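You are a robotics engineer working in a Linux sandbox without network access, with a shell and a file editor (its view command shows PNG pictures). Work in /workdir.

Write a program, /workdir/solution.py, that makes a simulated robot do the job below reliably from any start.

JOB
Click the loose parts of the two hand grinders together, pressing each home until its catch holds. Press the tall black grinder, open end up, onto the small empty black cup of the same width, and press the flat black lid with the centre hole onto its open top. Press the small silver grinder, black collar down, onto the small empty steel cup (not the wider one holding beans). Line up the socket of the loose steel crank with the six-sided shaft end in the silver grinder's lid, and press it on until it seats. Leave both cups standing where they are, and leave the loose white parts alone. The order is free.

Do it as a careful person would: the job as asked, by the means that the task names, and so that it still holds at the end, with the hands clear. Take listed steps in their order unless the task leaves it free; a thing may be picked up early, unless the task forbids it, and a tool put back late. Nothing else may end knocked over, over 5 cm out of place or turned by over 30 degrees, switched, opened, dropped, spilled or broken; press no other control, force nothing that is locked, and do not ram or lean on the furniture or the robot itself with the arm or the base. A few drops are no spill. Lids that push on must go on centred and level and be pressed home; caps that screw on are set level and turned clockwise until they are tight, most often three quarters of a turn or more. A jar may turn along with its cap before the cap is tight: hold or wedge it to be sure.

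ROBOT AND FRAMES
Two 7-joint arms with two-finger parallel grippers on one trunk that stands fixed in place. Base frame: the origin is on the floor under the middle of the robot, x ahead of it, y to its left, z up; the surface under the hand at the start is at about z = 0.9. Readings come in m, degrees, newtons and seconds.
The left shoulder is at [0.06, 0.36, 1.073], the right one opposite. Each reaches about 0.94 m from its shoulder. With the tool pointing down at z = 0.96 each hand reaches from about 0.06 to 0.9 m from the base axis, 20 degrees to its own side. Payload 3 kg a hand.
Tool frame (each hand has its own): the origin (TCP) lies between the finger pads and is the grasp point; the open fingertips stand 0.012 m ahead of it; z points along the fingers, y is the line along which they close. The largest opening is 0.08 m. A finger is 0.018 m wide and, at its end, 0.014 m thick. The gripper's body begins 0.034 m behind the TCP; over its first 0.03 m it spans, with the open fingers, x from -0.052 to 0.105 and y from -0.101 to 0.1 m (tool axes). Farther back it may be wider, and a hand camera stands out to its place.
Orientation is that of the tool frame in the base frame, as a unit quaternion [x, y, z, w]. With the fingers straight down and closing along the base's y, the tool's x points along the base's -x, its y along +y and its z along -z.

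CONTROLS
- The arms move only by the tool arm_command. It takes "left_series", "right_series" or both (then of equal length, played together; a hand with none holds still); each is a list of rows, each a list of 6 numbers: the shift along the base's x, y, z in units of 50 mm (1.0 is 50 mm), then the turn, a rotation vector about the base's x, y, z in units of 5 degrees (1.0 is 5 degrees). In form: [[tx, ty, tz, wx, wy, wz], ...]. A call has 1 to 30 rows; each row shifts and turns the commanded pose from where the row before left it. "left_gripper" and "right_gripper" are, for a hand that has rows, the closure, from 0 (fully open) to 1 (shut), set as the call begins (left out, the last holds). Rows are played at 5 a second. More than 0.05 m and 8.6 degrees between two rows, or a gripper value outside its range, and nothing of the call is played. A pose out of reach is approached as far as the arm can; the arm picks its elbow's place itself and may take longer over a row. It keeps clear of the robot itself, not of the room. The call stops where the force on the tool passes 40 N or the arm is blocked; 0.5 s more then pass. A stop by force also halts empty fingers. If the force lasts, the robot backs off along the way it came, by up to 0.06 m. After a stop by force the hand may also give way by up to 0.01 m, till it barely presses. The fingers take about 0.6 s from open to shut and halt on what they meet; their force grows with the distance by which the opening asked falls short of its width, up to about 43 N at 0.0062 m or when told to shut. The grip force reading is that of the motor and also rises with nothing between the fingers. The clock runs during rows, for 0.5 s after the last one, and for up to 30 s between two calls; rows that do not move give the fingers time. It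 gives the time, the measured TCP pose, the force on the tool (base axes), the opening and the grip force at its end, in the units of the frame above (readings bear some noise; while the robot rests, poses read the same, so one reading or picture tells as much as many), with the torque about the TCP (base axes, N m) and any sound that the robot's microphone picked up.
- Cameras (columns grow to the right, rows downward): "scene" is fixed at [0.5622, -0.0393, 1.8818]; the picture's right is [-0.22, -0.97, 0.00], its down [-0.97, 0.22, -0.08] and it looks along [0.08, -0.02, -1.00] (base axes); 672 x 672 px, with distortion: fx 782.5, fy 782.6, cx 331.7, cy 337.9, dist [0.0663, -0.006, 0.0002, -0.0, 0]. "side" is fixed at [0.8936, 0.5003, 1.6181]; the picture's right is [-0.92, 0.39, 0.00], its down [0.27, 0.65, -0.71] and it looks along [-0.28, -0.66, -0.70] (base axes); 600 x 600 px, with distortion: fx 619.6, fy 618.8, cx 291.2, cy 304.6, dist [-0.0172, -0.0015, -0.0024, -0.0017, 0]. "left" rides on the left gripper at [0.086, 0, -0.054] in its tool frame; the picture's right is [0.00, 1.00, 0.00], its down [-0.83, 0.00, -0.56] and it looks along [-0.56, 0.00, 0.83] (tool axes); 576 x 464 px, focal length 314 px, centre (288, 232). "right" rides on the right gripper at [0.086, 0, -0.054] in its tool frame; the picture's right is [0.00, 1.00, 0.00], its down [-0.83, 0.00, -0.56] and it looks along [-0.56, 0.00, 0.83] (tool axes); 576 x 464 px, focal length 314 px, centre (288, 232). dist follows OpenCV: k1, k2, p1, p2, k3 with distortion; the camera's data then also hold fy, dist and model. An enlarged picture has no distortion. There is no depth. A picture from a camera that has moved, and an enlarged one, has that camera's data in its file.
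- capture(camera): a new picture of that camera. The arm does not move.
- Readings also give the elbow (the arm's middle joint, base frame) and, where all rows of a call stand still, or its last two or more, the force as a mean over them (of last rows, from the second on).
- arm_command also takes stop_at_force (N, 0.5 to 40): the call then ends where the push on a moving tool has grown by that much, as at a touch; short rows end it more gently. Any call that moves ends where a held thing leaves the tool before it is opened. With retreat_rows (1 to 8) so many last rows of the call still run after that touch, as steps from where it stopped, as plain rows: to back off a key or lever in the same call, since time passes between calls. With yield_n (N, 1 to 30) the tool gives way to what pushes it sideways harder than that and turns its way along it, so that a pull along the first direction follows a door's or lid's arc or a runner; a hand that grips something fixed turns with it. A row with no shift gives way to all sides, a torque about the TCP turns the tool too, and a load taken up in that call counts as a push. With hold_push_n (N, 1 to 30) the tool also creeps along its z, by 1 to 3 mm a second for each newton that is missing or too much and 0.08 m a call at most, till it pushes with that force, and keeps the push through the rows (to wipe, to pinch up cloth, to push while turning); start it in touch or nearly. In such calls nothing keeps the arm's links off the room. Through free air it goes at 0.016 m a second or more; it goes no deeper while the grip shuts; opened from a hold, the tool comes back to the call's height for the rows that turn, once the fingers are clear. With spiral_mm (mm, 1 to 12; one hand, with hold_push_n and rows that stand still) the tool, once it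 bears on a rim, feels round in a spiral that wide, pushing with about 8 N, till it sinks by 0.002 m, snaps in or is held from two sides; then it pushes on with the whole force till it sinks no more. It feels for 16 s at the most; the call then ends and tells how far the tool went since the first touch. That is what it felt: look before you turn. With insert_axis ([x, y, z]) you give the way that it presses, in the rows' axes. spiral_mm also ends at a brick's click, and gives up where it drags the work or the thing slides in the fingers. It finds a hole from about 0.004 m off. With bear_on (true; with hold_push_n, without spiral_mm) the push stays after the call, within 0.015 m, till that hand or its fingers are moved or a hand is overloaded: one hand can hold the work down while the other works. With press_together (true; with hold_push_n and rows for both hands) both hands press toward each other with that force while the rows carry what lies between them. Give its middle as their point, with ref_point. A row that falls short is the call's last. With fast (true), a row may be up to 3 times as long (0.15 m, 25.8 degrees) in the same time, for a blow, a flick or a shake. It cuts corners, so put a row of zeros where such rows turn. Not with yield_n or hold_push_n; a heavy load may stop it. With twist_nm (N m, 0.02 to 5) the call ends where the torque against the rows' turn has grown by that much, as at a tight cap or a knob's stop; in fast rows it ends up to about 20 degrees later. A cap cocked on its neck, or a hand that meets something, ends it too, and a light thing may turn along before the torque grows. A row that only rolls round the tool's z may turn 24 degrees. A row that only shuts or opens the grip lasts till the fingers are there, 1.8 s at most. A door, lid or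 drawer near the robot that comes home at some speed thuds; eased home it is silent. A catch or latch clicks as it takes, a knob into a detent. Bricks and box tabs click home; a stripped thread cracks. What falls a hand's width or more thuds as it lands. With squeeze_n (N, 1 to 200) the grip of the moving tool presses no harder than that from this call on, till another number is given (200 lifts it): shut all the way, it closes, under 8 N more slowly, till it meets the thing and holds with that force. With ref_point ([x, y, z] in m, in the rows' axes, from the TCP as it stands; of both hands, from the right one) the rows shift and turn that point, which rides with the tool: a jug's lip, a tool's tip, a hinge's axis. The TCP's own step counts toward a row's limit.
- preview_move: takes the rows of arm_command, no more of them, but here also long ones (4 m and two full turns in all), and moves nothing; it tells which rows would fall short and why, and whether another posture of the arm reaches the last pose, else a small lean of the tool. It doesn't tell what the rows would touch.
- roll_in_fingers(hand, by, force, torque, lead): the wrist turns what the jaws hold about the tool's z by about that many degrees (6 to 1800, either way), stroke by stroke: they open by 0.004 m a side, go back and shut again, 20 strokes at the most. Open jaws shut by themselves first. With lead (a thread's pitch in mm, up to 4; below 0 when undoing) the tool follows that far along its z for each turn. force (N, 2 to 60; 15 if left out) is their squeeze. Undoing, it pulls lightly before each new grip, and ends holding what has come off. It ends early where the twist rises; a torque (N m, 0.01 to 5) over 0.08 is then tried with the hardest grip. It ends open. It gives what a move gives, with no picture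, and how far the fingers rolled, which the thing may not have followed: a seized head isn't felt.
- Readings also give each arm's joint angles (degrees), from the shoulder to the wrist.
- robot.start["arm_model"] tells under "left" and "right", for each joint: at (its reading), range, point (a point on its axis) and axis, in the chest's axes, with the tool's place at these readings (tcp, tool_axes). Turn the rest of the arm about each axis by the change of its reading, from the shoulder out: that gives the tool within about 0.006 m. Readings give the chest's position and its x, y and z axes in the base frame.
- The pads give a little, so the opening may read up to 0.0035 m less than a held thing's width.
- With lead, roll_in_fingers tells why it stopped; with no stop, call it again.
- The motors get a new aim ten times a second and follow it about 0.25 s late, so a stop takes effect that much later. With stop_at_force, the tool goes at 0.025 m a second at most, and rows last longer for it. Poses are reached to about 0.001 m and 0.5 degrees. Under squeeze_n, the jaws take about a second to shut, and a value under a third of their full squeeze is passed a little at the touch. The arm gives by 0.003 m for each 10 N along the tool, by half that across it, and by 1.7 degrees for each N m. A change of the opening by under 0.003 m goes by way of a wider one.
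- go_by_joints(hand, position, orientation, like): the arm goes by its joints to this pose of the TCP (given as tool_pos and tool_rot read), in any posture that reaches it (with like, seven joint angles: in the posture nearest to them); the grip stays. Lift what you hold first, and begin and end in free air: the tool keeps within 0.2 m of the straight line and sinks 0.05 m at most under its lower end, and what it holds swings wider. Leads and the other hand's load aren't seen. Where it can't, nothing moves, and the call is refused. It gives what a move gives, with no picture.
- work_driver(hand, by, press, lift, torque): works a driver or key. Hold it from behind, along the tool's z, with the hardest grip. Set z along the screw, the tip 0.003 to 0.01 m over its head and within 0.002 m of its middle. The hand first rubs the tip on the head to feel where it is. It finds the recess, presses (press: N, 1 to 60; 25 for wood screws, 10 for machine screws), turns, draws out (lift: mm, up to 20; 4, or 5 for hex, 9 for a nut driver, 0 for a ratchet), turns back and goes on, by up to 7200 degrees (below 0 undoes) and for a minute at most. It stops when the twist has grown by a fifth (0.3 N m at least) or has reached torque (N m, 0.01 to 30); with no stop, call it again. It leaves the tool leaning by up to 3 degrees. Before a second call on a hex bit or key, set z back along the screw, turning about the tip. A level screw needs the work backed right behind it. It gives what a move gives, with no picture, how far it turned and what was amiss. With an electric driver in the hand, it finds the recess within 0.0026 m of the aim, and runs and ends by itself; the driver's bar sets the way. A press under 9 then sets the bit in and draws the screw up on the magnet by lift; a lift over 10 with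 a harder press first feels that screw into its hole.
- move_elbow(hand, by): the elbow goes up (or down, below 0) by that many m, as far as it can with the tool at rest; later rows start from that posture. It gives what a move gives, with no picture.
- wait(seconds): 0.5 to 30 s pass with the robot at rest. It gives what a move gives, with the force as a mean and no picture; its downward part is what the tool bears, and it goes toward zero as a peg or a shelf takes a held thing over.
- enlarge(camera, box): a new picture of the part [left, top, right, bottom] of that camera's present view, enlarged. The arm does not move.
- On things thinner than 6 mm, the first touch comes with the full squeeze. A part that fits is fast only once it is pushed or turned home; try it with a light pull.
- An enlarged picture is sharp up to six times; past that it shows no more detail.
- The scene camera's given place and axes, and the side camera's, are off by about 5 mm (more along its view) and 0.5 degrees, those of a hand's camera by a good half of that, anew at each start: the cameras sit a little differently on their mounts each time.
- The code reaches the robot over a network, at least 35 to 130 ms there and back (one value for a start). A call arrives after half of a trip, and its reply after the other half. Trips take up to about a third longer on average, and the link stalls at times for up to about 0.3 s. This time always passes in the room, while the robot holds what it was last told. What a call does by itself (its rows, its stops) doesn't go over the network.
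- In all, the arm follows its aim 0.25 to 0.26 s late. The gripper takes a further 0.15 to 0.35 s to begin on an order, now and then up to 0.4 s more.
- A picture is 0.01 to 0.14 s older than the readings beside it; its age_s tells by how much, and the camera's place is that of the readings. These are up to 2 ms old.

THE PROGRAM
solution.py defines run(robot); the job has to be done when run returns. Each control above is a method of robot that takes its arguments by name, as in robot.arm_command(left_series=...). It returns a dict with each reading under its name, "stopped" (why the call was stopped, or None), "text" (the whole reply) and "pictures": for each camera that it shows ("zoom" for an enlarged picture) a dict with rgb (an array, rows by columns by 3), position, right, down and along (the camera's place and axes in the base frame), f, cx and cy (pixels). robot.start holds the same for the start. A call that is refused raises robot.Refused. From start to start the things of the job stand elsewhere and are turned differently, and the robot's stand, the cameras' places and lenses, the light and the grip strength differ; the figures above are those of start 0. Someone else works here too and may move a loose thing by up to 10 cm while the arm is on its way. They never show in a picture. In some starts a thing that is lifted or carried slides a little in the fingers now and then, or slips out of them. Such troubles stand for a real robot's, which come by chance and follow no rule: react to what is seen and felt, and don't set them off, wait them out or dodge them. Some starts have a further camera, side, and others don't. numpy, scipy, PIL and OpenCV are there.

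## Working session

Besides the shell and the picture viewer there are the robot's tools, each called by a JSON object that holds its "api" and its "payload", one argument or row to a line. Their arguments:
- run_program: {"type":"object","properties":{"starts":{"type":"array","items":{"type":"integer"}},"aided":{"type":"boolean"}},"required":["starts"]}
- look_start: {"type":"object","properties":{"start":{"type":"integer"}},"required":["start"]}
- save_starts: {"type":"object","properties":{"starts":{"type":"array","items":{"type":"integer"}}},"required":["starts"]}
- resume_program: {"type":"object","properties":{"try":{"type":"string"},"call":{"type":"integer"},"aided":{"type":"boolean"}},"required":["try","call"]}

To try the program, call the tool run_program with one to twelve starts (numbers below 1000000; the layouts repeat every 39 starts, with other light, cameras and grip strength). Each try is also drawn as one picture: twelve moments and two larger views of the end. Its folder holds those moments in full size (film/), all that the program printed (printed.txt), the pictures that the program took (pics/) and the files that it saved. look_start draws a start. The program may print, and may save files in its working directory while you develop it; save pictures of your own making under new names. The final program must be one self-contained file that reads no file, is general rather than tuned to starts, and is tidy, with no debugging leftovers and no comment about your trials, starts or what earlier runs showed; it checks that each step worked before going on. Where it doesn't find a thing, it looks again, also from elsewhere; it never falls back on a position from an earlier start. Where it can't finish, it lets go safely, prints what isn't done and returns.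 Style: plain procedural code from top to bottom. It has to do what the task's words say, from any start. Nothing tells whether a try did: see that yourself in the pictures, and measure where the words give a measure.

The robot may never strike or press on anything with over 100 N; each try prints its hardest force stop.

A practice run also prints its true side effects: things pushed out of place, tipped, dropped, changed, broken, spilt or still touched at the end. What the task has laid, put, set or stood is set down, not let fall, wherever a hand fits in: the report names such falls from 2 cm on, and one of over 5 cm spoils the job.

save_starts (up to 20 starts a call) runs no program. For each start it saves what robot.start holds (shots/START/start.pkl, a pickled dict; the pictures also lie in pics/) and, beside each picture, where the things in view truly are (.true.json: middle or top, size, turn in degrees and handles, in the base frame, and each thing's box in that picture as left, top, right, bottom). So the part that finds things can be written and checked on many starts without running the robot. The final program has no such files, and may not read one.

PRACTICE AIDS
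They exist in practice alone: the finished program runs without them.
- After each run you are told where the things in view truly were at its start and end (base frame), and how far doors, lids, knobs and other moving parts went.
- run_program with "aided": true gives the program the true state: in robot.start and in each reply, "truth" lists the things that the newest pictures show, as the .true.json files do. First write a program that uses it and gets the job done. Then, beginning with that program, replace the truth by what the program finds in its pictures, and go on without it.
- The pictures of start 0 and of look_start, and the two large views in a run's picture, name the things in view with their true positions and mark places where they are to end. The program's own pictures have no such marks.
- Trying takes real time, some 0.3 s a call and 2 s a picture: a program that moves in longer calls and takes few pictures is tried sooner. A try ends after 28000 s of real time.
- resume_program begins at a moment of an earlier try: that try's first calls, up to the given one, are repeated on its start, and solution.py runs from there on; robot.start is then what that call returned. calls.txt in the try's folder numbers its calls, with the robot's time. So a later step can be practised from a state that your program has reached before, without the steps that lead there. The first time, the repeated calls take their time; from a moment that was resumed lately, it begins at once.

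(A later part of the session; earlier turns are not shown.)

```bash
cd /workdir; sed -n 900,1330p solution.py
```

```text
    """How far from its true place a thing on the table may show in the view."""
    return 0.011 if view["hand"] is None else 0.0015 if view["hand"] in state["calibrated"] else 0.0045


def with_masks(view):
    """Add to a view where the fingers leave it free, where it shows bare wood, and its shade against the wood."""
    rows, columns = view["wood"].shape
    view["free"] = np.ones((rows, columns), np.float32)
    if view["hand"]:
        view["free"][round(0.69 * rows):, np.abs(np.arange(columns) - view["cx"]) > 0.19 * columns] = 0
    if "hidden" in view:
        view["free"][round(0.69 * rows):] = view["free"][pixels_of(view, view["hidden"])] = 0
    wood = view["wood"] * view["free"] > 0.35
    if wood.mean() < 0.02:
        return None
    view["bare"] = view["free"] * (view["wood"] > 0.55 * np.median(view["wood"][wood]))
    view["shade"] = view["light"] / np.median(view["light"][wood])
    return view


def table_outline(views):
    """The sides of the table's top as far as it has been seen, as rows (outward normal, offset)."""
    wide = (np.subtract(AREA[0], 0.2), np.add(AREA[1], 0.4))
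    cells = level_grid(*wide, state["table"], COARSE)
    bare, free = (sum(lay(view, view[mask], cells) for view in views) for mask in ("bare", "free"))
    wood = ndimage.binary_opening((bare > 0.6 * free) & (bare > 1.5), disc(3))
    return ConvexHull(cells[wood][:, :2]).equations


def ring_map(views, height):
    """Per cell of the plane at that height: how well a round top shows there, and how bright it is where it does."""
    offsets = np.arange(-RADIUS - FINE, RADIUS + 1.5 * FINE, FINE)
    offsets = (offsets - offsets.mean()) + 1j * (offsets - offsets.mean())[:, None]
    ring = np.exp(-((np.abs(offsets) - RADIUS + 0.0005) / FINE) ** 2)
    kernel = -ring / ring.sum() * np.exp(2j * np.angle(offsets))
    inside = disc(0.75 * RADIUS / FINE).astype(np.float32)
    cells = level_grid(*AREA, state["table"] + height, FINE)
    fits, shades, count = [], [], 0
    for view in views:
        seen = lay(view, np.dstack([view["edges"], view["shade"], view["free"]]), cells)
        field = seen[..., 0] + 1j * seen[..., 1]
        along_y, along_x = np.gradient((project(view, cells) @ [1, 1j]).astype(np.complex64))
        across = np.conj(1j * np.sqrt(field))
        field = -np.abs(field) * np.exp(2j * np.arctan2((across * along_y).real, (across * along_x).real))
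        fit = cv2.filter2D(field.real, -1, kernel.real) + cv2.filter2D(field.imag, -1, kernel.imag)
        shows = cv2.filter2D(seen[..., 3], -1, inside / inside.sum()) > 0.95
        fits.append(shows * cv2.dilate(fit, disc(slack(view) / FINE)))
        shades.append(cv2.filter2D(seen[..., 2], -1, inside / inside.sum()))
        count = count + shows
    shade = np.average(shades, axis=0, weights=np.maximum(fits, 0.001) ** 2)
    return cv2.GaussianBlur(sum(fits) / (count + 1), (0, 0), 1), shade


def hidden_spots(views):
    """The spots over the table through which no view sees bare wood, as far as they rest on the table."""
    masks = [cv2.erode(np.dstack([view["bare"], view["free"]]), disc(1 + 400 * slack(view))) for view in views]
    heights = state["table"] + np.arange(COARSE / 2, TALLEST, COARSE)
    spots, hidden = np.array([level_grid(*AREA, height, COARSE) for height in heights]), [False]
    for cells in spots:
        bare, seen = np.sum([lay(view, mask, cells) * over_table(view, cells)[..., None]
                             for view, mask in zip(views, masks)], 0).transpose(2, 0, 1)
        hidden.append((bare < 0.2 * seen + 0.1) & ((seen > 1.5) | hidden[-1]))
    hidden = np.array(hidden[1:])
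    low = hidden & (spots[..., 2] < state["table"] + 0.06)
    hidden &= ndimage.binary_dilation(low.any(0), disc(0.02 / COARSE))
    return spots[ndimage.binary_propagation(low, mask=low | ndimage.binary_opening(hidden, np.ones((1, 3, 3))))]


def over_table(view, spots):
    """Whether the view has the table behind the spots."""
    eye = camera_of(view)[0]
    return from_edge(eye + (spots - eye) * (eye[2] - state["table"]) / (eye[2] - spots[..., 2:])) > 0.01


def pixels_of(view, balls):
    """Where in the view the balls show."""
    mask, eye = np.zeros(view["wood"].shape, np.uint8), camera_of(view)[0]
    for ball in balls:
        radius = 1.3 * (ball[3] + slack(view)) * view["f"] / np.linalg.norm(ball[:3] - eye)
        cv2.circle(mask, np.clip(project(view, ball[:3]), -999, 9999).astype(int).tolist(), round(radius), 1, -1)
    return mask > 0


def height_map(views):
    """How high things stand on each cell: at most as high as is hidden, and about as high as the views prove.

    What hides the wood on a line of sight is at least as high as the lowest hidden spot on that line.
    """
    spots = hidden_spots(views)
    known = [ball for name, thing in state["things"].items()
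             for ball in placed(balls_of(name), thing["place"], thing["axes"])]
    heights, proven = spots[:, 2] - state["table"], np.zeros(len(spots))
    for view in views:
        size = np.array(view["bare"].shape) - 1
        pixels = tuple(np.clip(project(view, spots)[:, ::-1].round(), 0, size).astype(int).T)
        lowest = np.full(view["bare"].shape, TALLEST, np.float32)
        np.minimum.at(lowest, pixels, heights)
        thing = cv2.erode(view["free"] - view["bare"], disc(2), borderValue=0) * ~pixels_of(view, known)
        proven = np.maximum(proven, (cv2.erode(lowest, disc(5)) * thing)[pixels] * over_table(view, spots))
    most, least = np.zeros((2, *level_grid(*AREA, 0, COARSE).shape[:2]), np.float32)
    cells = tuple(((spots[:, :2] - AREA[0]) / COARSE).round().astype(int).T[::-1])
    np.maximum.at(most, cells, heights + COARSE / 2)
    np.maximum.at(least, cells, proven)
    return np.minimum(most, 1.4 * cv2.dilate(least, disc(0.03 / COARSE)) + 0.025)


def unexplained(heights):
    """The height map without the things whose places are known; what towers over one may be a missing grinder."""
    columns, cells = obstacles(), level_grid(*AREA, 0, COARSE)
    aside = np.linalg.norm(cells[..., None, :2] - columns[:, :2], axis=3) - columns[:, 2]
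    above = state["table"] + heights[..., None] - columns[:, 3]
    missing = bool({"black grinder", "silver grinder"} - state["things"].keys())
    return heights * ((aside > 0.012) | (missing & (above > 0.05))).all(2)


def rests_of(name):
    """The ways in which a part can lie along the table's x: its axes and its origin's height."""
    if name == "crank":
        return [(turn("y", CRANK_PITCH), HEIGHT[name])] + [(turn("YX", [-2.5, roll]), 0.0067) for roll in (-89, 89)]
    return [(turn("y", 90), RADIUS)] if "grinder" in name else []


def footprint_matches(name, covered):
    """The poses of rest at which the part's footprint best matches the covered cells of the table; the best first."""
    offsets, matches = level_grid([-25 * COARSE] * 2, [25.5 * COARSE] * 2, 0, COARSE), []
    for rest, height in rests_of(name):
        cells = level_grid(*AREA, state["table"] + height, COARSE)
        for axes in [turn("z", heading) @ rest for heading in range(0, 360, 6)]:
            balls = placed(balls_of(name), np.zeros(3), axes)
            aside = (np.linalg.norm(offsets[..., None, :2] - balls[:, :2], axis=3) - balls[:, 3]).min(2)
            inside, around = aside < 0.002, np.abs(aside - 0.016) < 0.008
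            match = cv2.filter2D(covered, -1, inside / inside.sum() - around / around.sum())
            for row, column in np.argwhere((match > 0.35) & (match == cv2.dilate(match, disc(4)))):
                matches.append((match[row, column], cells[row, column], axes))
    poses = []
    for _, place, axes in sorted(matches, key=lambda match: -match[0]):
        if all(np.linalg.norm(place - other[0]) > 0.04 or angle_between(axes, other[1]) > 40 for other in poses):
            poses.append((place, axes))
    return poses


def find_lying(robot, name, heights):
    """Look closely at the likeliest patches of the height map till the part is found lying or leaning on one."""
    guesses, groups = footprint_matches(name, (heights > 0).astype(np.float32)), []
    guesses = [guess for guess in guesses if min(np.linalg.norm(guess[0] - SHOULDER[hand]) for hand in HANDS) < 1]
    while guesses and len(groups) < 3:
        middles = np.array([place + axes @ middle_of(name) for place, axes in guesses])
        near = np.linalg.norm(middles - middles[0], axis=1) < 0.04
        groups.append([guesses[index] for index in np.flatnonzero(near)[:8]])
        guesses = [guesses[index] for index in np.flatnonzero(~near)]
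    bulk = cv2.GaussianBlur(heights * ndimage.binary_opening(heights > 0, disc(2)), (0, 0), 2)
    if "grinder" in name and bulk.any():
        peak = level_grid(*AREA, state["table"] + bulk.max() / 2, COARSE).reshape(-1, 3)[bulk.argmax()]
        groups.insert(0 if bulk.max() > 0.085 else 3, leaning_poses(name, peak))
    for poses in groups:
        middle = spots_of(name, poses).mean(0)
        hand = HANDS[int(middle[1] < 0)]
        park(robot, HANDS[hand == "left"])
        calibrate(robot, hand)
        if viewpoints(hand, middle, 0.05) and measure_lying(robot, hand, name, poses, bearing(hand, middle)):
            return


def find_top(views, name, earlier, least=0.3):
    """Find the thing's round top and note its place, and that of all that is joined to it."""
    score, shade = ring_map(views, standing_height(name))
    cells = level_grid(*AREA, state["table"] + standing_height(name), FINE)
    score[(shade < SHADE[name][0]) | (shade > SHADE[name][1])] *= 0.5
    for other, thing in state["things"].items():
        score[np.linalg.norm((cells - thing["place"])[..., :2], axis=2) < 0.04 * (other != "crank")] = 0
    if earlier.get(name) and name not in state["loose"]:   # it stands where it stood, unless it shows clearly elsewhere
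        near = np.linalg.norm((cells - earlier[name]["place"])[..., :2], axis=2) < 0.004
        score[near] = np.maximum(score[near] + 0.12, 0.35)
    ranked = score.copy()
    for other, place in state["doubts"]:
        ranked[np.linalg.norm(cells - place, axis=2) < 0.02 * (other == name)] *= 0.8
    best = np.unravel_index(np.argmax(ranked * (score > least)), score.shape)
    if score[best] <= least:
        return
    for part in stack_of(name):
        thing = earlier.get(part)
        if not thing or np.linalg.norm(thing["place"][:2] - cells[best][:2]) > 0.008 or thing["axes"][2, 2] < 0.5:
            thing = {"place": np.r_[cells[best][:2], state["table"] + standing_height(part)],
                     "axes": thing["axes"] if thing and part == "crank" else np.eye(3)}
        state["things"][part] = thing


def stack_of(name):
    """The thing and all that is joined to it."""
    stack = {name}
    for part in 2 * list(SEAT.keys() - state["loose"]):
        if stack & {part, SEAT[part]}:
            stack |= {part, SEAT[part]}
    return stack


def map_room(heights):
    """Note for every spot over the table how far it is from what the height map shows."""
    levels = np.arange(0, TALLEST + 0.12, COARSE)[:, None, None]
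    free = levels >= heights * ndimage.binary_opening(heights > 0, np.ones((2, 2)))
    free[0, 0, 0] = False
    state["room"] = (ndimage.distance_transform_edt(free) - 0.5) * COARSE


def look_from(robot, hand, poses):
    views = []
    for place, axes in poses:
        place = place + 0.01 * whim() * state["random"].uniform(-1, 1, 3) * [1, 1, 0]
        travel(robot, hand, within_reach(hand, place, axes), axes, exact=False)
        views.append(capture(robot, hand))
    return views


def survey(robot, second=False):
    """Find the things of the job, however they lie, and map what else stands on the table.

    A second search seeks what is still missing from other spots, and takes a faint top where it finds no clear one.
    """
    for hand in HANDS:
        if np.linalg.norm(tool_pose(hand)[0][:2] - SHOULDER[hand][:2]) > 0.34:
            rise(robot, hand)
    for hand in HANDS:
        park(robot, hand)
    views = [capture(robot, camera) for camera in state["lens"] if camera not in HANDS]
    for hand, side in zip(HANDS, (1, -1)):
        set_jaws(robot, hand, 0.08)
        poses = [(np.r_[[x, side * y] + second * state["random"].uniform(-0.06, 0.06, 2), state["table"] + 0.345],
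                  attitude(side * heading, lean)) for x, y, heading, lean in LOOKOUTS]
        views += look_from(robot, hand, poses)
        park(robot, hand)
    views = [view for view in map(with_masks, views) if view]
    state["outline"] = table_outline(views)
    earlier, state["things"] = state["things"], dict(state["things"]) if second else {}
    for name in bare_tops():
        if name not in state["things"]:
            find_top(views, name, earlier)
    heights = unexplained(height_map(views))
    map_room(heights)
    for name in [name for name in HEIGHT if name not in state["things"]]:
        if name in state["loose"] and rests_of(name):
            find_lying(robot, name, heights * ~state["clutter"])
        if name in bare_tops() and name not in state["things"] and second:
            find_top(views, name, earlier, least=0.22)
        heights = unexplained(heights)
        map_room(heights)
    if len(state["things"]) == len(HEIGHT):
        state["clutter"] = heights > 0


def follow_seat(robot, hand):
    """Look for the seat of the held part round its last place; say whether it was found."""
    name = SEAT[state["held"][hand]["name"]]
    rise(robot, hand)
    place = np.r_[tool_pose(hand)[0][:2], state["table"] + TALLEST + 0.06]
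    axes = attitude(tool_angles(hand, *tool_pose(hand))[0], -10)
    sides = (-0.17, -0.1, 0.1, 0.17) if "cup" in name else (-0.07, 0, 0.07)
    views = look_from(robot, hand, [(place + axes @ [0, side, 0], axes) for side in sides])
    for view in views:
        view["hidden"] = placed(state["held"][hand]["balls"], *view["tool"])
    earlier = {part: state["things"].pop(part, None) for part in stack_of(name)}
    find_top([view for view in map(with_masks, views) if view], name, earlier)
    return name in state["things"]


# ---------------------------------------------------------------- choosing a grip

def fingertip(lean, inset):
    """A point on the fingertips' end, in the tool frame, that nears their lowest edge as the tool leans."""
    return np.array([np.clip(lean * 0.0004, inset - FINGER_WIDTH / 2, FINGER_WIDTH / 2 - inset), 0, FINGERTIP])


def grips_of(name, aside):
    """The tool's poses in the part's frame from which the jaws hold it well and leave its joint free.

    A grinder that is to be laid down is held across. A crank that is only moved aside may be held by its arm.
    """
    if aside and aside[1]:
        return [(-depth * UP, attitude(0, lean)) for depth in (0.025, 0.045, 0.07)
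                for lean in (-105, -90, -75, 75, 90, 105)]
    if "grinder" in name:
        leans = np.arange(50, 71, 5) if is_fallen(name) else np.arange(0, 51, 5)
        depths = np.minimum((PALM - RADIUS * np.sin(np.radians(leans))) / np.cos(np.radians(leans)), 0.027)
        return [(-depth * UP, attitude(0, lean)) for depth, lean in zip(depths, leans)]
    if is_fallen(name):
        return []
    if name == "lid":
        pinches = [([0, 0, -0.0068], lean) for lean in range(-45, 16, 5)]
    else:
        pinches = [([0.002, 0, -0.0055], lean) for lean in range(-25, 41, 5)]
        pinches += [([0.065, 0, 0.0022], lean) for lean in range(5, 21, 5) if aside]
    return [(spot - attitude(0, lean) @ fingertip(lean, 0.002), attitude(0, lean)) for spot, lean in pinches]


def lean_of(axes):
    return np.degrees(np.arctan2(-axes[2, 0], -axes[2, 2]))


def tool_for(grip, place, axes):
    """The tool's pose at which a part in this grip has the given pose."""
    return place + axes @ grip[0], axes @ grip[1]


def grip_on(tool, place, axes):
    return (tool[0] - place) @ axes, axes.T @ tool[1]


def held_pose(hand):
    (place, axes), grip = tool_pose(hand), state["held"][hand]["grip"]
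    return place - axes @ grip[1].T @ grip[0], axes @ grip[1].T


def load_of(name, grip):
    """Balls in the tool frame that cover a part in this grip."""
    return placed(balls_of(name), -grip[0] @ grip[1], grip[1].T)


def cheapest(hand, name, grip, poses, columns, load=None, wider=0):
    """Of the poses that the part may have, the one that suits the arm best: (cost, pose)."""
    best = (np.inf, None)
    for pose in poses:
        low, axes = tool_for(grip, *pose)
        high = low + 0.045 * UP
        if not in_reach(hand, high, axes) or not in_reach(hand, low, axes):
            continue
        room = min(clearance(hand, spot, axes, columns, WIDTH[name] + 0.02 + wider, load) for spot in (low, high))
        twist = abs(tool_angles(hand, low, axes)[0] - bearing(hand, low))
        cost = 3000 * max(0, 0.025 - room) + 0.03 * twist + 300 * max(0, stretch(hand, high, axes) - 0.66) + whim()
        if room > 0.003 and cost < best[0]:
            best = (cost, pose)
    return best


ANY_TURN = np.array([turn("z", heading) for heading in range(0, 360, 12)])


def home_of(name):
    """Where the part's origin is once it is pressed home."""
    return state["things"][SEAT[name]]["place"] + RISE[name] * UP


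def rolled(axes, grip):
    """The axes of a lying grinder, rolled so that the grip comes from above."""
    return axes if (axes @ grip[1])[2, 2] < 0 else axes @ turn("z", 180)


def best_pick(hand, name, grip, wider=0):
    place, axes = state["things"][name]["place"], state["things"][name]["axes"]
    turns = [axes] if name == "crank" else [rolled(axes, grip)] if abs(axes[2, 2]) < 0.5 else ANY_TURN @ axes
    if is_propped(name, axes):
        turns = [axes, axes @ turn("z", 180)]
    return cheapest(hand, name, grip, [(place, axes) for axes in turns], obstacles(without=[name]), wider=wider)


def best_put(hand, name, grip):
    shaft = state["things"][SEAT[name]]["axes"]
    turns = [shaft @ turn("z", heading) for heading in range(0, 360, 60)] if name == "crank" else ANY_TURN
    return cheapest(hand, name, grip, [(home_of(name), axes) for axes in turns],
                    obstacles(without=[name, SEAT[name]]), load_of(name, grip))


def best_rest(hand, name, grip, spot, laid_for):
    """The best pose for the part on the table, its middle at the spot; a grinder may be laid handy for a hand."""
    rest, height = rests_of(name)[0] if laid_for or name == "crank" else (np.eye(3), HEIGHT[name])
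    turns = ANY_TURN @ rest
    if laid_for:
        headings = bearing(laid_for, spot) + WRIST_SIGN[laid_for] * np.arange(130, 181, 10)
        turns = [rolled(turn("z", heading) @ rest, grip) for heading in headings]
    poses = [(np.r_[spot - (axes @ middle_of(name))[:2], state["table"] + height], axes) for axes in turns]
    return cheapest(hand, name, grip, poses, obstacles(without=[name]), load_of(name, grip))


def plan(name, hands=HANDS, aside=None):
    """The hand, grip and poses with which the part is best brought to its seat, or aside (spot, laid for)."""
    plans = []
    for hand in hands:
        for grip in grips_of(name, aside):
            cost, pick = best_pick(hand, name, grip)
            if pick is None:
                continue
            put_cost, put = best_rest(hand, name, grip, *aside) if aside else best_put(hand, name, grip)
            lean = lean_of(pick[1] @ grip[1]) if aside else lean_of(grip[1])
            cost += put_cost + 0.4 * abs(lean) + 3 * max(0, -5 - lean) * (name == "crank")
            if put is not None:
                plans.append({"name": name, "hand": hand, "grip": grip, "pick": pick, "put": put, "aside": aside,
                              "cost": cost})
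    return min(plans, key=lambda one: one["cost"], default=None)


def cost_after(choice):
    """What the choice and the cheapest way to finish after it cost together."""
    name, things, loose = choice["name"], state["things"], state["loose"]
    state["things"] = {**things, name: dict(zip(("place", "axes"), choice["put"]))}
    state["loose"] = loose - {name} if choice["aside"] is None else loose
    early_crank = 20 * (name == "crank" and bool(state["loose"]))
    cost = choice["cost"] + early_crank + best_choice()[0]
    state["things"], state["loose"] = things, loose
    return cost


def open_jobs():
    """The loose parts whose places, and whose seats' places, are known."""
    return [name for name in sorted(state["loose"]) if name in state["things"] and SEAT[name] in state["things"]]


def best_choice():
    """The cost of the cheapest order for the loose parts, and the plan for the first of them."""
    choices = [plan(name) for name in open_jobs() if SEAT[name] not in state["loose"]]
    costs = [(cost_after(choice), choice) for choice in choices if choice]
    return min(costs, key=lambda one: one[0], default=(sum(1000 + 300 * is_fallen(name) for name in open_jobs()), None))


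def free_places(name, near, pull=0.1):
    """Spots on the table with room round them for the part; the best first."""
    spots = level_grid(*AREA, state["table"], 0.02).reshape(-1, 3)
    room = np.minimum(gaps_to(obstacles(without=[name]), np.c_[spots, np.zeros(len(spots))]), from_edge(spots) - 0.03)
    reach = np.min([np.linalg.norm(spots - shoulder, axis=1) for shoulder in SHOULDER.values()], 0)
    worth = np.minimum(room, 0.12) - pull * np.linalg.norm((spots - near)[:, :2], axis=1) - np.maximum(reach - 0.75, 0)
    places = []
    for spot in spots[np.argsort(-worth)[:200], :2]:
        if all(np.linalg.norm(spot - place) > 0.08 for place in places):
            places.append(spot)
    return places


def asides_for(name):
    """Free spots near the part and near its seat, and for a fallen grinder the hands that it may be laid for."""
    places = [state["things"][near]["place"] for near in (name, SEAT[name]) if near in state["things"]]
    spots = [spot for place in places for spot in free_places(name, place)[:2]]
    if not is_fallen(name):
        return [(spot, None) for spot in np.unique(spots, axis=0)]
    spots += free_places(name, np.array([0.65, 0, 0]), pull=0.5)[:2]
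```

```bash
cd /workdir; sed -n 1330,1850p solution.py
```

```text
    spots += free_places(name, np.array([0.65, 0, 0]), pull=0.5)[:2]
    return [(spot, laid_for) for spot in np.unique(spots, axis=0) for laid_for in (None, *HANDS) if "grinder" in name]


def next_choice():
    """The plan for the next move: a part to its seat or, where it leans or is hemmed in, to a free place."""
    propped = [name for name, thing in state["things"].items() if is_propped(name, thing["axes"])]
    costs = [(np.inf, None) if propped else best_choice()]
    if costs[0][0] > 150:
        choices = [plan(name, aside=aside) for name in propped or open_jobs() for aside in asides_for(name)]
        for choice in filter(None, choices):
            unsteady = choice["name"] == "silver grinder" and not choice["aside"][1]
            costs.append((cost_after(choice) + 50 + 100 * unsteady, choice))
    cost, choice = min(costs, key=lambda one: one[0])
    if not choice:
        raise RuntimeError("no loose part can be reached")
    return choice


# ---------------------------------------------------------------- taking a part

def has_moved(robot, hand, name):
    """Whether a new picture shows the thing off its known place, or does not show it."""
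    thing, loose = state["things"][name], name in state["loose"]

    def outline(eye):
        return edges_of(name, eye) if loose else np.vstack([top_edges(name), wall_edges(RADIUS, -0.012, 0, eye)])

    view = close_up_of(robot, hand, outline, thing["place"], thing["axes"], 0.012)
    spread = [0.012, 0.012, 0.0015 * loose, 0, 0, 6 * (name == "crank" or is_fallen(name))]
    place, axes, score, stay = fit_outline([view], outline, thing["place"], thing["axes"], spread)
    shift = np.linalg.norm((place - thing["place"])[:2])
    return score < 0.2 or (shift > (0.004 if loose else 0.0013) and stay < 0.6 * score)


def measure_seat(robot, hand, name, heading):
    views = measure_top(robot, hand, SEAT[name], heading)
    if name == "crank":
        measure_shaft(views)


def measure_part(robot, hand, name, heading):
    """Measure a loose part. Where no level top shows, a grinder may lean and a lid may have to be turned over."""
    place, axes = state["things"][name]["place"], state["things"][name]["axes"]
    guesses = [(place, axes)]
    if name != "crank" and axes[2, 2] > 0.995:
        try:
            measure_top(robot, hand, name, heading)
            return
        except RuntimeError:
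            state["things"][name] = {"place": place, "axes": axes}
            guesses = [(place - HEIGHT[name] * UP, turn("x", 180))] if name == "lid" else leaning_poses(name, place)
    if not measure_lying(robot, hand, name, guesses, heading):
        del state["things"][name]
        raise RuntimeError(f"the {name} is not where it was seen")
    if name == "lid":
        set_upright(robot, name)


def grasp(robot, hand, name, grip, axes, aside=None):
    """Close the jaws on the part below them, which is turned as the axes say, and lift it."""
    thing = state["things"][name]
    place, tool_axes = tool_for(grip, thing["place"], axes)
    if lower(robot, hand, tool_pose(hand)[0][2] - place[2] - 0.003, 6, step=0.005):
        raise RuntimeError(f"the fingers met something on their way to the {name}")
    settle(robot, hand, place, tool_axes)
    set_jaws(robot, hand, 0)
    if abs(opening_of(hand) - WIDTH[name]) > 0.003:
        set_jaws(robot, hand, WIDTH[name] + 0.02)
        raise RuntimeError(f"the jaws did not close on the {name}")
    place, tool_axes = grip_on(tool_pose(hand), thing["place"], axes)
    grip = place * [1, 0, 1], attitude(0, lean_of(tool_axes))
    held = {"name": name, "grip": grip, "balls": load_of(name, grip), "aside": aside, "lying": is_fallen(name),
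            "width": WIDTH[name], "skew": (np.zeros(3), np.eye(3)), "sure": True,
            "seat checked": is_fallen(name), "clicks": state["clicks"]}
    state["held"][hand] = held
    del state["things"][name]
    if shows_in_hand(hand):
        spread = [0.0006 if name == "crank" else 0.001, 0.0003, 0.001, 0.2, 0.7, 0.2]
        place, axes, score, _ = fit_held(robot, hand, spread)
        if score > 0.35:
            held["skew"] = grip_on((place, axes), *held_pose(hand))
    lift(robot, hand, 0.02)
    check_load(hand)


def take(robot, name, hand, aside=None):
    """Choose a grip on a part that has been measured, go over it, see that it is still there, and take it up."""
    choice = plan(name, [hand], aside)
    if not choice:
        raise RuntimeError(f"no grip on the {name} is in reach")
    place, axes = tool_for(choice["grip"], *choice["pick"])
    travel(robot, hand, place + 0.045 * UP, axes)
    set_jaws(robot, hand, WIDTH[name] + 0.02)
    if has_moved(robot, hand, name):
        raise RuntimeError(f"the {name} has moved")
    grasp(robot, hand, name, choice["grip"], choice["pick"][1], aside)


def fetch(robot, choice):
    """Measure a part and its seat, and take the part up."""
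    name, hand = choice["name"], choice["hand"]
    park(robot, HANDS[hand == "left"])
    set_jaws(robot, hand, 0.08)
    calibrate(robot, hand)
    heading = tool_angles(hand, *tool_for(choice["grip"], *choice["pick"]))[0]
    if choice["aside"] is None:
        measure_seat(robot, hand, name, heading)
    measure_part(robot, hand, name, heading)
    take(robot, name, hand, choice["aside"])


def shows_in_hand(hand):
    """Whether the hand's camera sees the held part's length, and not just its end."""
    return abs(lean_of(state["held"][hand]["grip"][1])) < 73


def fit_held(robot, hand, *spreads):
    """Fit the held part's outline, skewed as the camera saw it when it was taken, to a new picture.

    Each wider spread is searched only if the one before it gave a poor fit.
    """
    held = state["held"][hand]
    (place, axes), (skew_place, skew_axes) = held_pose(hand), held["skew"]

    def outline(eye):
        edges = edges_of(held["name"], eye)
        if held["name"] == "crank":   # the pads cover the sides of its head
            edges = edges[(np.abs(edges[:, 0, 1]) < 0.0058) | (edges[:, 0, 0] > 0.016)]
        return edges @ skew_axes.T + [skew_place, np.zeros(3)]

    view = close_up_of(robot, hand, outline, place, axes, min(spreads[0][2], 0.02) + 0.002)
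    points, fits = outline((camera_of(view)[0] - place) @ axes)[:, 0], []
    for spread in spreads:
        fit = fit_outline([view], outline, place, axes, spread, axes)
        shown = max(0.5, np.isfinite(sample(view["light"], project(view, fit[0] + points @ fit[1].T))).mean())
        fits.append((fit[0], fit[1], fit[2] / shown, fit[3] / shown))
        if fits[-1][2] > 0.55:
            break
    return fits[-1] if fits[-1][2] > 1.2 * fits[0][2] else fits[0]


def check_grip(robot, hand):
    """See how the part sits in the fingers and take note; say whether it has slid by much.

    A part slides up or down and swings about the pads. It hardly tilts across them,
    unless it is a grinder that hangs by its rim.
    """
    held, before = state["held"][hand], held_pose(hand)
    if "grinder" in held["name"]:
        spreads = [0.007, 0.0003, 0.035, 0.2, 25, 0.2], [0.008, 0.001, 0.04, 7, 28, 0.2]
    else:
        spreads = ([0.0006, 0.0003, 0.006, 0.2, 15, 0.2],)
    place, axes, score, stay = fit_held(robot, hand, *spreads)
    held["sure"] = score > 0.35
    if stay > 0.88 * score or not held["sure"]:
        return False
    held["grip"] = grip_on(tool_pose(hand), place, axes)
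    held["balls"] = load_of(held["name"], held["grip"])
    return np.linalg.norm(place - before[0]) > 0.003 or angle_between(axes, before[1]) > 3


# ---------------------------------------------------------------- making a joint

def sits_well(hand):
    """Whether the last look at the held part showed it clearly, with the pads on enough of it."""
    held = state["held"][hand]
    return held["sure"] and not ("grinder" in held["name"] and held["grip"][0][2] > 0.001)


def bring(robot, hand):
    """Carry the part over its seat and check both once more; return how the part is to be turned."""
    held = state["held"][hand]
    name = held["name"]
    if skim(robot, hand, home_of(name)) and "grinder" in name:
        check_grip(robot, hand)
    for _ in range(5):
        _, pose = best_put(hand, name, held["grip"])
        if pose is None or not sits_well(hand):
            break
        place, axes = tool_for(held["grip"], *pose)
        ahead = np.cross(axes[:, 1], UP) * 0.0005 * max(0, -lean_of(axes))
        travel(robot, hand, place + ahead + (TIP[name] - RISE[name] + 0.03) * UP, axes)
        if check_grip(robot, hand) or not sits_well(hand):
            continue
        if held["seat checked"] or not has_moved(robot, hand, SEAT[name]):
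            held["seat checked"] = False
            return pose[1]
        measure_seat(robot, hand, name, tool_angles(hand, place, axes)[0])
        held["seat checked"] = True
    put_down(robot, hand)
    raise RuntimeError(f"the {name} cannot be brought to its seat in this grip")


def tip_offset(hand):
    """Where the held part's leading end is against its place at home."""
    name, (place, axes) = state["held"][hand]["name"], held_pose(hand)
    return place - TIP[name] * (axes[:, 2] - UP) - home_of(name)


def feel_in(robot, hand, axes, clicks, misses):
    """Sink the part into its seat and say whether it went in.

    Each landing on the rim makes that spot an unlikely place for the opening, and the
    next try goes where the opening is then most likely to be. A crank that lands on the
    sunken shaft end is off by only a little.
    """
    held = state["held"][hand]
    name, grip = held["name"], held["grip"]
    way = TIP[name] - RISE[name]
    tip = (-TIP[name] * UP - grip[0]) @ grip[1]
    spots = level_grid([-0.003, -0.003], [0.00305, 0.00305], 0, 0.0001)
    above = way + 0.004
    for attempt in range(5):
        odds = (1 + (spots ** 2).sum(2) / 0.0007 ** 2) ** -2
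        for miss in misses:
            away = np.linalg.norm((spots - miss)[..., :2], axis=2)
            on_shaft = name == "crank" and miss[2] < way - SHAFT_DEPTH / 2
            odds *= 1 - 0.85 * np.exp(-(away / (0.0004 if on_shaft else 0.0006)) ** 4)
            odds *= 1 + 4 * on_shaft * np.exp(-(away / 0.0012) ** 4)
        aim = spots.reshape(-1, 3)[ndimage.gaussian_filter(odds, 4).argmax()]
        settle(robot, hand, *tool_for(grip, home_of(name) + aim + above * UP, axes), point=tip)
        if not creep(robot, hand, above + 0.006):
            raise RuntimeError(f"the {name} found no seat under it")
        landing = tip_offset(hand)
        if state["clicks"] > clicks or landing[2] < 0.6 * way:
            return True
        if attempt and landing[2] > way + 0.0016:   # too high for the rim, so it has slid in the fingers
            return False
        misses.append(landing)
        above = max(landing[2], way - 0.001) + 0.0025
        lift(robot, hand, 0.003)
    return False


def press(robot, hand, clicks, forces, way):
    """Press straight down, harder each time, till more than so many clicks have been heard."""
    for force in forces:
        lower(robot, hand, way + 0.0006 * force, force)
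        if state["clicks"] > clicks:
            return True
    return False


def release(robot, hand):
    """Open the jaws, note where the part stays, and rise clear of it."""
    name, (place, axes) = state["held"][hand]["name"], held_pose(hand)
    state["things"][name] = {"place": place, "axes": axes if name == "crank" or axes[2, 2] < 0.5 else np.eye(3)}
    state["held"][hand] = None
    set_jaws(robot, hand, WIDTH[name] + 0.02)
    lift(robot, hand, 0.04 if "grinder" in name else 0.02)


def stand_over_foot(robot, hand):
    """Swing a grinder that has slid down to the table upright over its foot; say whether it was down there."""
    held = state["held"][hand]
    height = HEIGHT[held["name"]]
    for _ in range(3):
        place, axes = held_pose(hand)
        foot = place - height * axes[:, 2]
        if "grinder" not in held["name"] or axes[2, 2] < 0.8 or foot[2] > state["table"] + 0.012:
            return False
        upright = Rotation.from_rotvec(np.cross(axes[:, 2], UP)).as_matrix() @ axes
        move(robot, hand, [tool_for(held["grip"], np.r_[foot[:2], state["table"] + height + 0.001], upright)], 0.004)
        check_load(hand)
        if not check_grip(robot, hand):
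            break
    return True


def draw_out(robot, hand, place, axes):
    """Carry a crank that may have swung down high over everything, and bring it down on an arc round its knob."""
    held, ahead = state["held"][hand], np.cross(axes[:, 1], UP)
    arc = [(place + 0.105 * (np.cos(angle) * UP + (1 - np.sin(angle)) * ahead), axes)
           for angle in np.radians(np.arange(0, 81, 10))]
    held["balls"] = np.array([[0, 0, 0, HANGING["crank"] - 0.028]])
    try:
        travel(robot, hand, *arc[0], exact=False)
    finally:
        held["balls"] = load_of("crank", held["grip"])
    move(robot, hand, arc[1:], step=0.005)


def carry_aside(robot, hand):
    """Bring the held part over a free place of the table."""
    held = state["held"][hand]
    name = held["name"]
    asides = [(spot, hand if held["lying"] else None) for spot in free_places(name, tool_pose(hand)[0], pull=0.5)]
    for aside in filter(None, [held["aside"], *asides]):
        _, pose = best_rest(hand, name, held["grip"], *aside)
        if pose is not None:
            break
    else:
        raise RuntimeError(f"there is no free place for the {name}")
    if held["aside"]:
        skim(robot, hand, tool_for(held["grip"], *pose)[0])
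    elif name == "crank":
        draw_out(robot, hand, *tool_for(held["grip"], *pose))
    for _ in range(3):
        travel(robot, hand, *tool_for(held["grip"], pose[0] + 0.02 * UP, pose[1]))
        if not shows_in_hand(hand) or not check_grip(robot, hand) or stand_over_foot(robot, hand):
            break


def put_down(robot, hand):
    """Set the held part down on the table and let it go."""
    if not stand_over_foot(robot, hand):
        carry_aside(robot, hand)
    creep(robot, hand, 0.06)
    release(robot, hand)


def press_with_fingertips(robot, hand, name, clicks):
    """Push a part that is already in its seat the rest of the way, with shut fingers on its middle."""
    axes = state["aim"][hand][1]
    place = state["things"][name]["place"] - axes @ fingertip(lean_of(axes), 0)
    set_jaws(robot, hand, 0)
    settle(robot, hand, place + 0.006 * UP, axes)
    home = press(robot, hand, clicks, (12, 20, 30), 0.012)
    lift(robot, hand, 0.03)
    return home


def press_home(robot, hand, axes, clicks):
    """Press the part that has entered its seat and let it go; if it does not click, hold it again."""
    name, grip = state["held"][hand]["name"], state["held"][hand]["grip"]
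    clicked = press(robot, hand, clicks, (12, 20, 30) if "grinder" in name else (8,), 0.008)
    if not clicked and ("grinder" in name or tip_offset(hand)[2] > 0.5 * (TIP[name] - RISE[name])):
        return False
    release(robot, hand)
    if "grinder" in name or press_with_fingertips(robot, hand, name, clicks):
        return True
    set_jaws(robot, hand, WIDTH[name] + 0.02)
    grasp(robot, hand, name, grip, axes)
    return False


def note_home(name):
    state["things"][name]["place"][2] = home_of(name)[2]
    state["loose"].remove(name)
    print(f"the {name} has clicked onto the {SEAT[name]}")


def fit_in(robot, hand):
    """Bring the held part to its seat and press it in till its catch clicks."""
    name, misses = state["held"][hand]["name"], []
    for _ in range(5):
        axes, clicks = bring(robot, hand), state["clicks"]
        if feel_in(robot, hand, axes, clicks, misses) and press_home(robot, hand, axes, clicks):
            note_home(name)
            return
        lift(robot, hand, 0.025)
    put_down(robot, hand)
    raise RuntimeError(f"the {name} did not go home")


def clear_seat(robot, hand, name, clicks):
    """Look whether a round part that slipped out over its seat rests on it; unless it is home, take it up again."""
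    home, way = home_of(name), TIP[name] - RISE[name]
    state["things"][name] = {"place": home + way * UP, "axes": np.eye(3)}
    views = two_views(robot, hand, circle(home + way * UP, 0.01, 4), tool_angles(hand, *tool_pose(hand))[0])
    place, axes, score, _ = fit_outline(views, lambda eye: top_edges(name), home + (way / 2 + 0.003) * UP, np.eye(3),
                                        [0.02, 0.02, way / 2 + 0.004, 12, 12, 0])
    if score < 0.4 or place[2] < home[2] - 0.003:
        del state["things"][name]
        return
    state["things"][name]["place"] = place
    if state["clicks"] > clicks and np.linalg.norm(place - home) < 0.002:
        note_home(name)
        return
    state["lost over seat"] = hand, name, clicks
    take(robot, name, hand)
    del state["lost over seat"]


# ---------------------------------------------------------------- righting a fallen crank or lid

def pointing(axes):
    """The level direction in which a leaning tool's fingers point."""
    return np.r_[axes[:2, 2], 0] / np.linalg.norm(axes[:2, 2])


def righting_plan(name):
    """The hand, the tool's pose to pinch a fallen crank's knob or an upturned lid, and its pose with that upright."""
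    place, axes = state["things"][name]["place"], state["things"][name]["axes"]
    pinch = place + axes @ (KNOB + 0.004 * UP if name == "crank" else np.zeros(3))
    heading = np.degrees(np.arctan2(axes[1, 2], axes[0, 2])) if name == "crank" else 0
    plans = []
    for hand, roll in [(hand, roll) for hand in HANDS for roll in ((0, 180) if name == "crank" else (0,))]:
        upright = (KNOB, attitude(180, 30 - CRANK_PITCH)) if name == "crank" else (0.004 * UP, attitude(0, 30))
        upright, picks = (upright[0], upright[1] @ turn("z", roll)), []
        for lean in range(-45, 1, 5):
            tool_axes = attitude(heading, lean)
            low = np.r_[pinch[:2], state["table"] + 0.001 - tool_axes[2] @ fingertip(2 * lean, 0)]
            low[0] += (name == "lid") * 0.006 * np.sin(np.radians(-lean))
            grip = grip_on((low, tool_axes @ turn("z", roll)), place, axes)
            cost, pose = best_pick(hand, name, grip, 0.012 * (name == "crank"))
            if pose is not None:
                picks.append((cost + 2 * lean + roll, tool_for(grip, *pose)))
        for spot in free_places(name, place)[:4] if picks else []:
            cost, pose = best_rest(hand, name, upright, spot, False)
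            if pose is None:
                continue
            (pick_cost, pick), (end, end_axes) = min(picks, key=lambda one: one[0]), tool_for(upright, *pose)
            if in_reach(hand, end + HANGING[name] * (UP + pointing(end_axes)), end_axes):
                plans.append((pick_cost + cost + 50 * np.linalg.norm(spot - place[:2]), hand, pick, (end, end_axes)))
    return min(plans, key=lambda one: one[0], default=[None])[1:]


def set_upright(robot, name):
    """Pinch the part lightly, tip it up and drag it down over the table, so that it swings round between the pads."""
    found = righting_plan(name)
    if not found:
        return
    hand, pick, (place, axes) = found
    park(robot, HANDS[hand == "left"])
    travel(robot, hand, pick[0] + 0.045 * UP, pick[1])
    width = KNOB_SIZE[0] if name == "crank" else WIDTH[name]
    set_jaws(robot, hand, width + 0.016)
    if has_moved(robot, hand, name) or lower(robot, hand, 0.045, 6, step=0.005):
        raise RuntimeError(f"the {name} is not as it was seen")
    set_jaws(robot, hand, 0, squeeze=12)
    del state["things"][name]
    hanging, back = HANGING[name], -pointing(axes)
    lift(robot, hand, hanging - 0.015)
    state["held"][hand] = {"name": name, "balls": np.array([[0, 0, 0, hanging - 0.028]]), "width": width - 0.008,
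                           "clicks": state["clicks"]}
    try:
        travel(robot, hand, np.r_[(place - hanging * back)[:2], state["table"] + hanging], axes, exact=False)
    finally:
        for _ in range(25 if state["held"][hand] else 0):
            before = tool_pose(hand)[0][2] - place[2]
            play(robot, hand, [np.r_[0.0016 * back, 0, 0, 0]] * 5, hold_push_n=4, insert_axis=[0, 0, -1])
            above = tool_pose(hand)[0][2] - place[2]
            if above < 0.003 or before - 0.001 < above < 0.01:
                break
        state["held"][hand] = None
        set_jaws(robot, hand, width + 0.016)
    raise RuntimeError(f"the {name} has been turned over and has to be found again")


# ---------------------------------------------------------------- the job

def begin(robot):
    shape = level_grid(*AREA, 0, COARSE).shape[:2]
    state.update(reply=robot.start, lens=robot.start["pictures"], clicks=0, table=0.9, tables=[], things={},
                 loose=set(SEAT), held=dict.fromkeys(HANDS), mount={hand: np.zeros(6) for hand in HANDS},
                 calibrated=set(), clutter=np.zeros(shape, bool), doubts=[], unreached=[], setbacks=0,
                 random=np.random.default_rng(0))
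    state["aim"] = {hand: tool_pose(hand) for hand in HANDS}
    map_room(np.zeros(shape))


def holding_hand():
    return next((hand for hand in HANDS if state["held"][hand]), None)


def recover(robot):
    """Go on after a setback that has left a part in a hand, or perhaps on top of its seat."""
    hand = holding_hand()
    if not hand:
        clear_seat(robot, *state.pop("lost over seat"))
    elif follow_seat(robot, hand) and state["held"][hand]["aside"] is None:
        measure_seat(robot, hand, state["held"][hand]["name"], tool_angles(hand, *tool_pose(hand))[0])
        fit_in(robot, hand)
    else:
        put_down(robot, hand)


def work(robot):
    """Find the things and join them; raises at the first step that does not work."""
    survey(robot)
    if len(state["things"]) < len(HEIGHT):
        survey(robot, second=True)
    for name in open_jobs():
        if "grinder" not in name and is_fallen(name):
            set_upright(robot, name)
    for _ in range(8):
        choice = next_choice()
        fetch(robot, choice)
        (fit_in if choice["aside"] is None else put_down)(robot, choice["hand"])
        if not state["loose"]:
            return
    raise RuntimeError("the parts were only moved about")


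def finish(robot):
    """Let go of what is still held, bring both hands clear, and tell what is not done."""
    for hand in HANDS:
        try:
            if state["held"][hand]:
                put_down(robot, hand)
        except (RuntimeError, robot.Refused) as trouble:
            print(trouble)
        if state["held"][hand]:
            lower(robot, hand, tool_pose(hand)[0][2] - state["table"], 4, step=0.005)
            release(robot, hand)
        try:
            rise(robot, hand)
            park(robot, hand)
        except (RuntimeError, robot.Refused) as trouble:
            print(trouble)
    for name in sorted(state["loose"]):
        print(f"not done: the {name} is not on the {SEAT[name]}")


def run(robot):
    begin(robot)
    while state["loose"] and state["setbacks"] < PATIENCE:
        try:
            (recover if holding_hand() or "lost over seat" in state else work)(robot)
        except (RuntimeError, ValueError, KeyError, robot.Refused) as trouble:
            print("setback:", trouble)
            state["setbacks"] += 1
    finish(robot)
```

```bash
cd /workdir; cp solution.py solution_tidy_v11.py; rm -rf src_old11; cp -r src src_old11; md5sum solution.py
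```

```text
54dc64e630b054ad3a1ca56498c84988  solution.py
```

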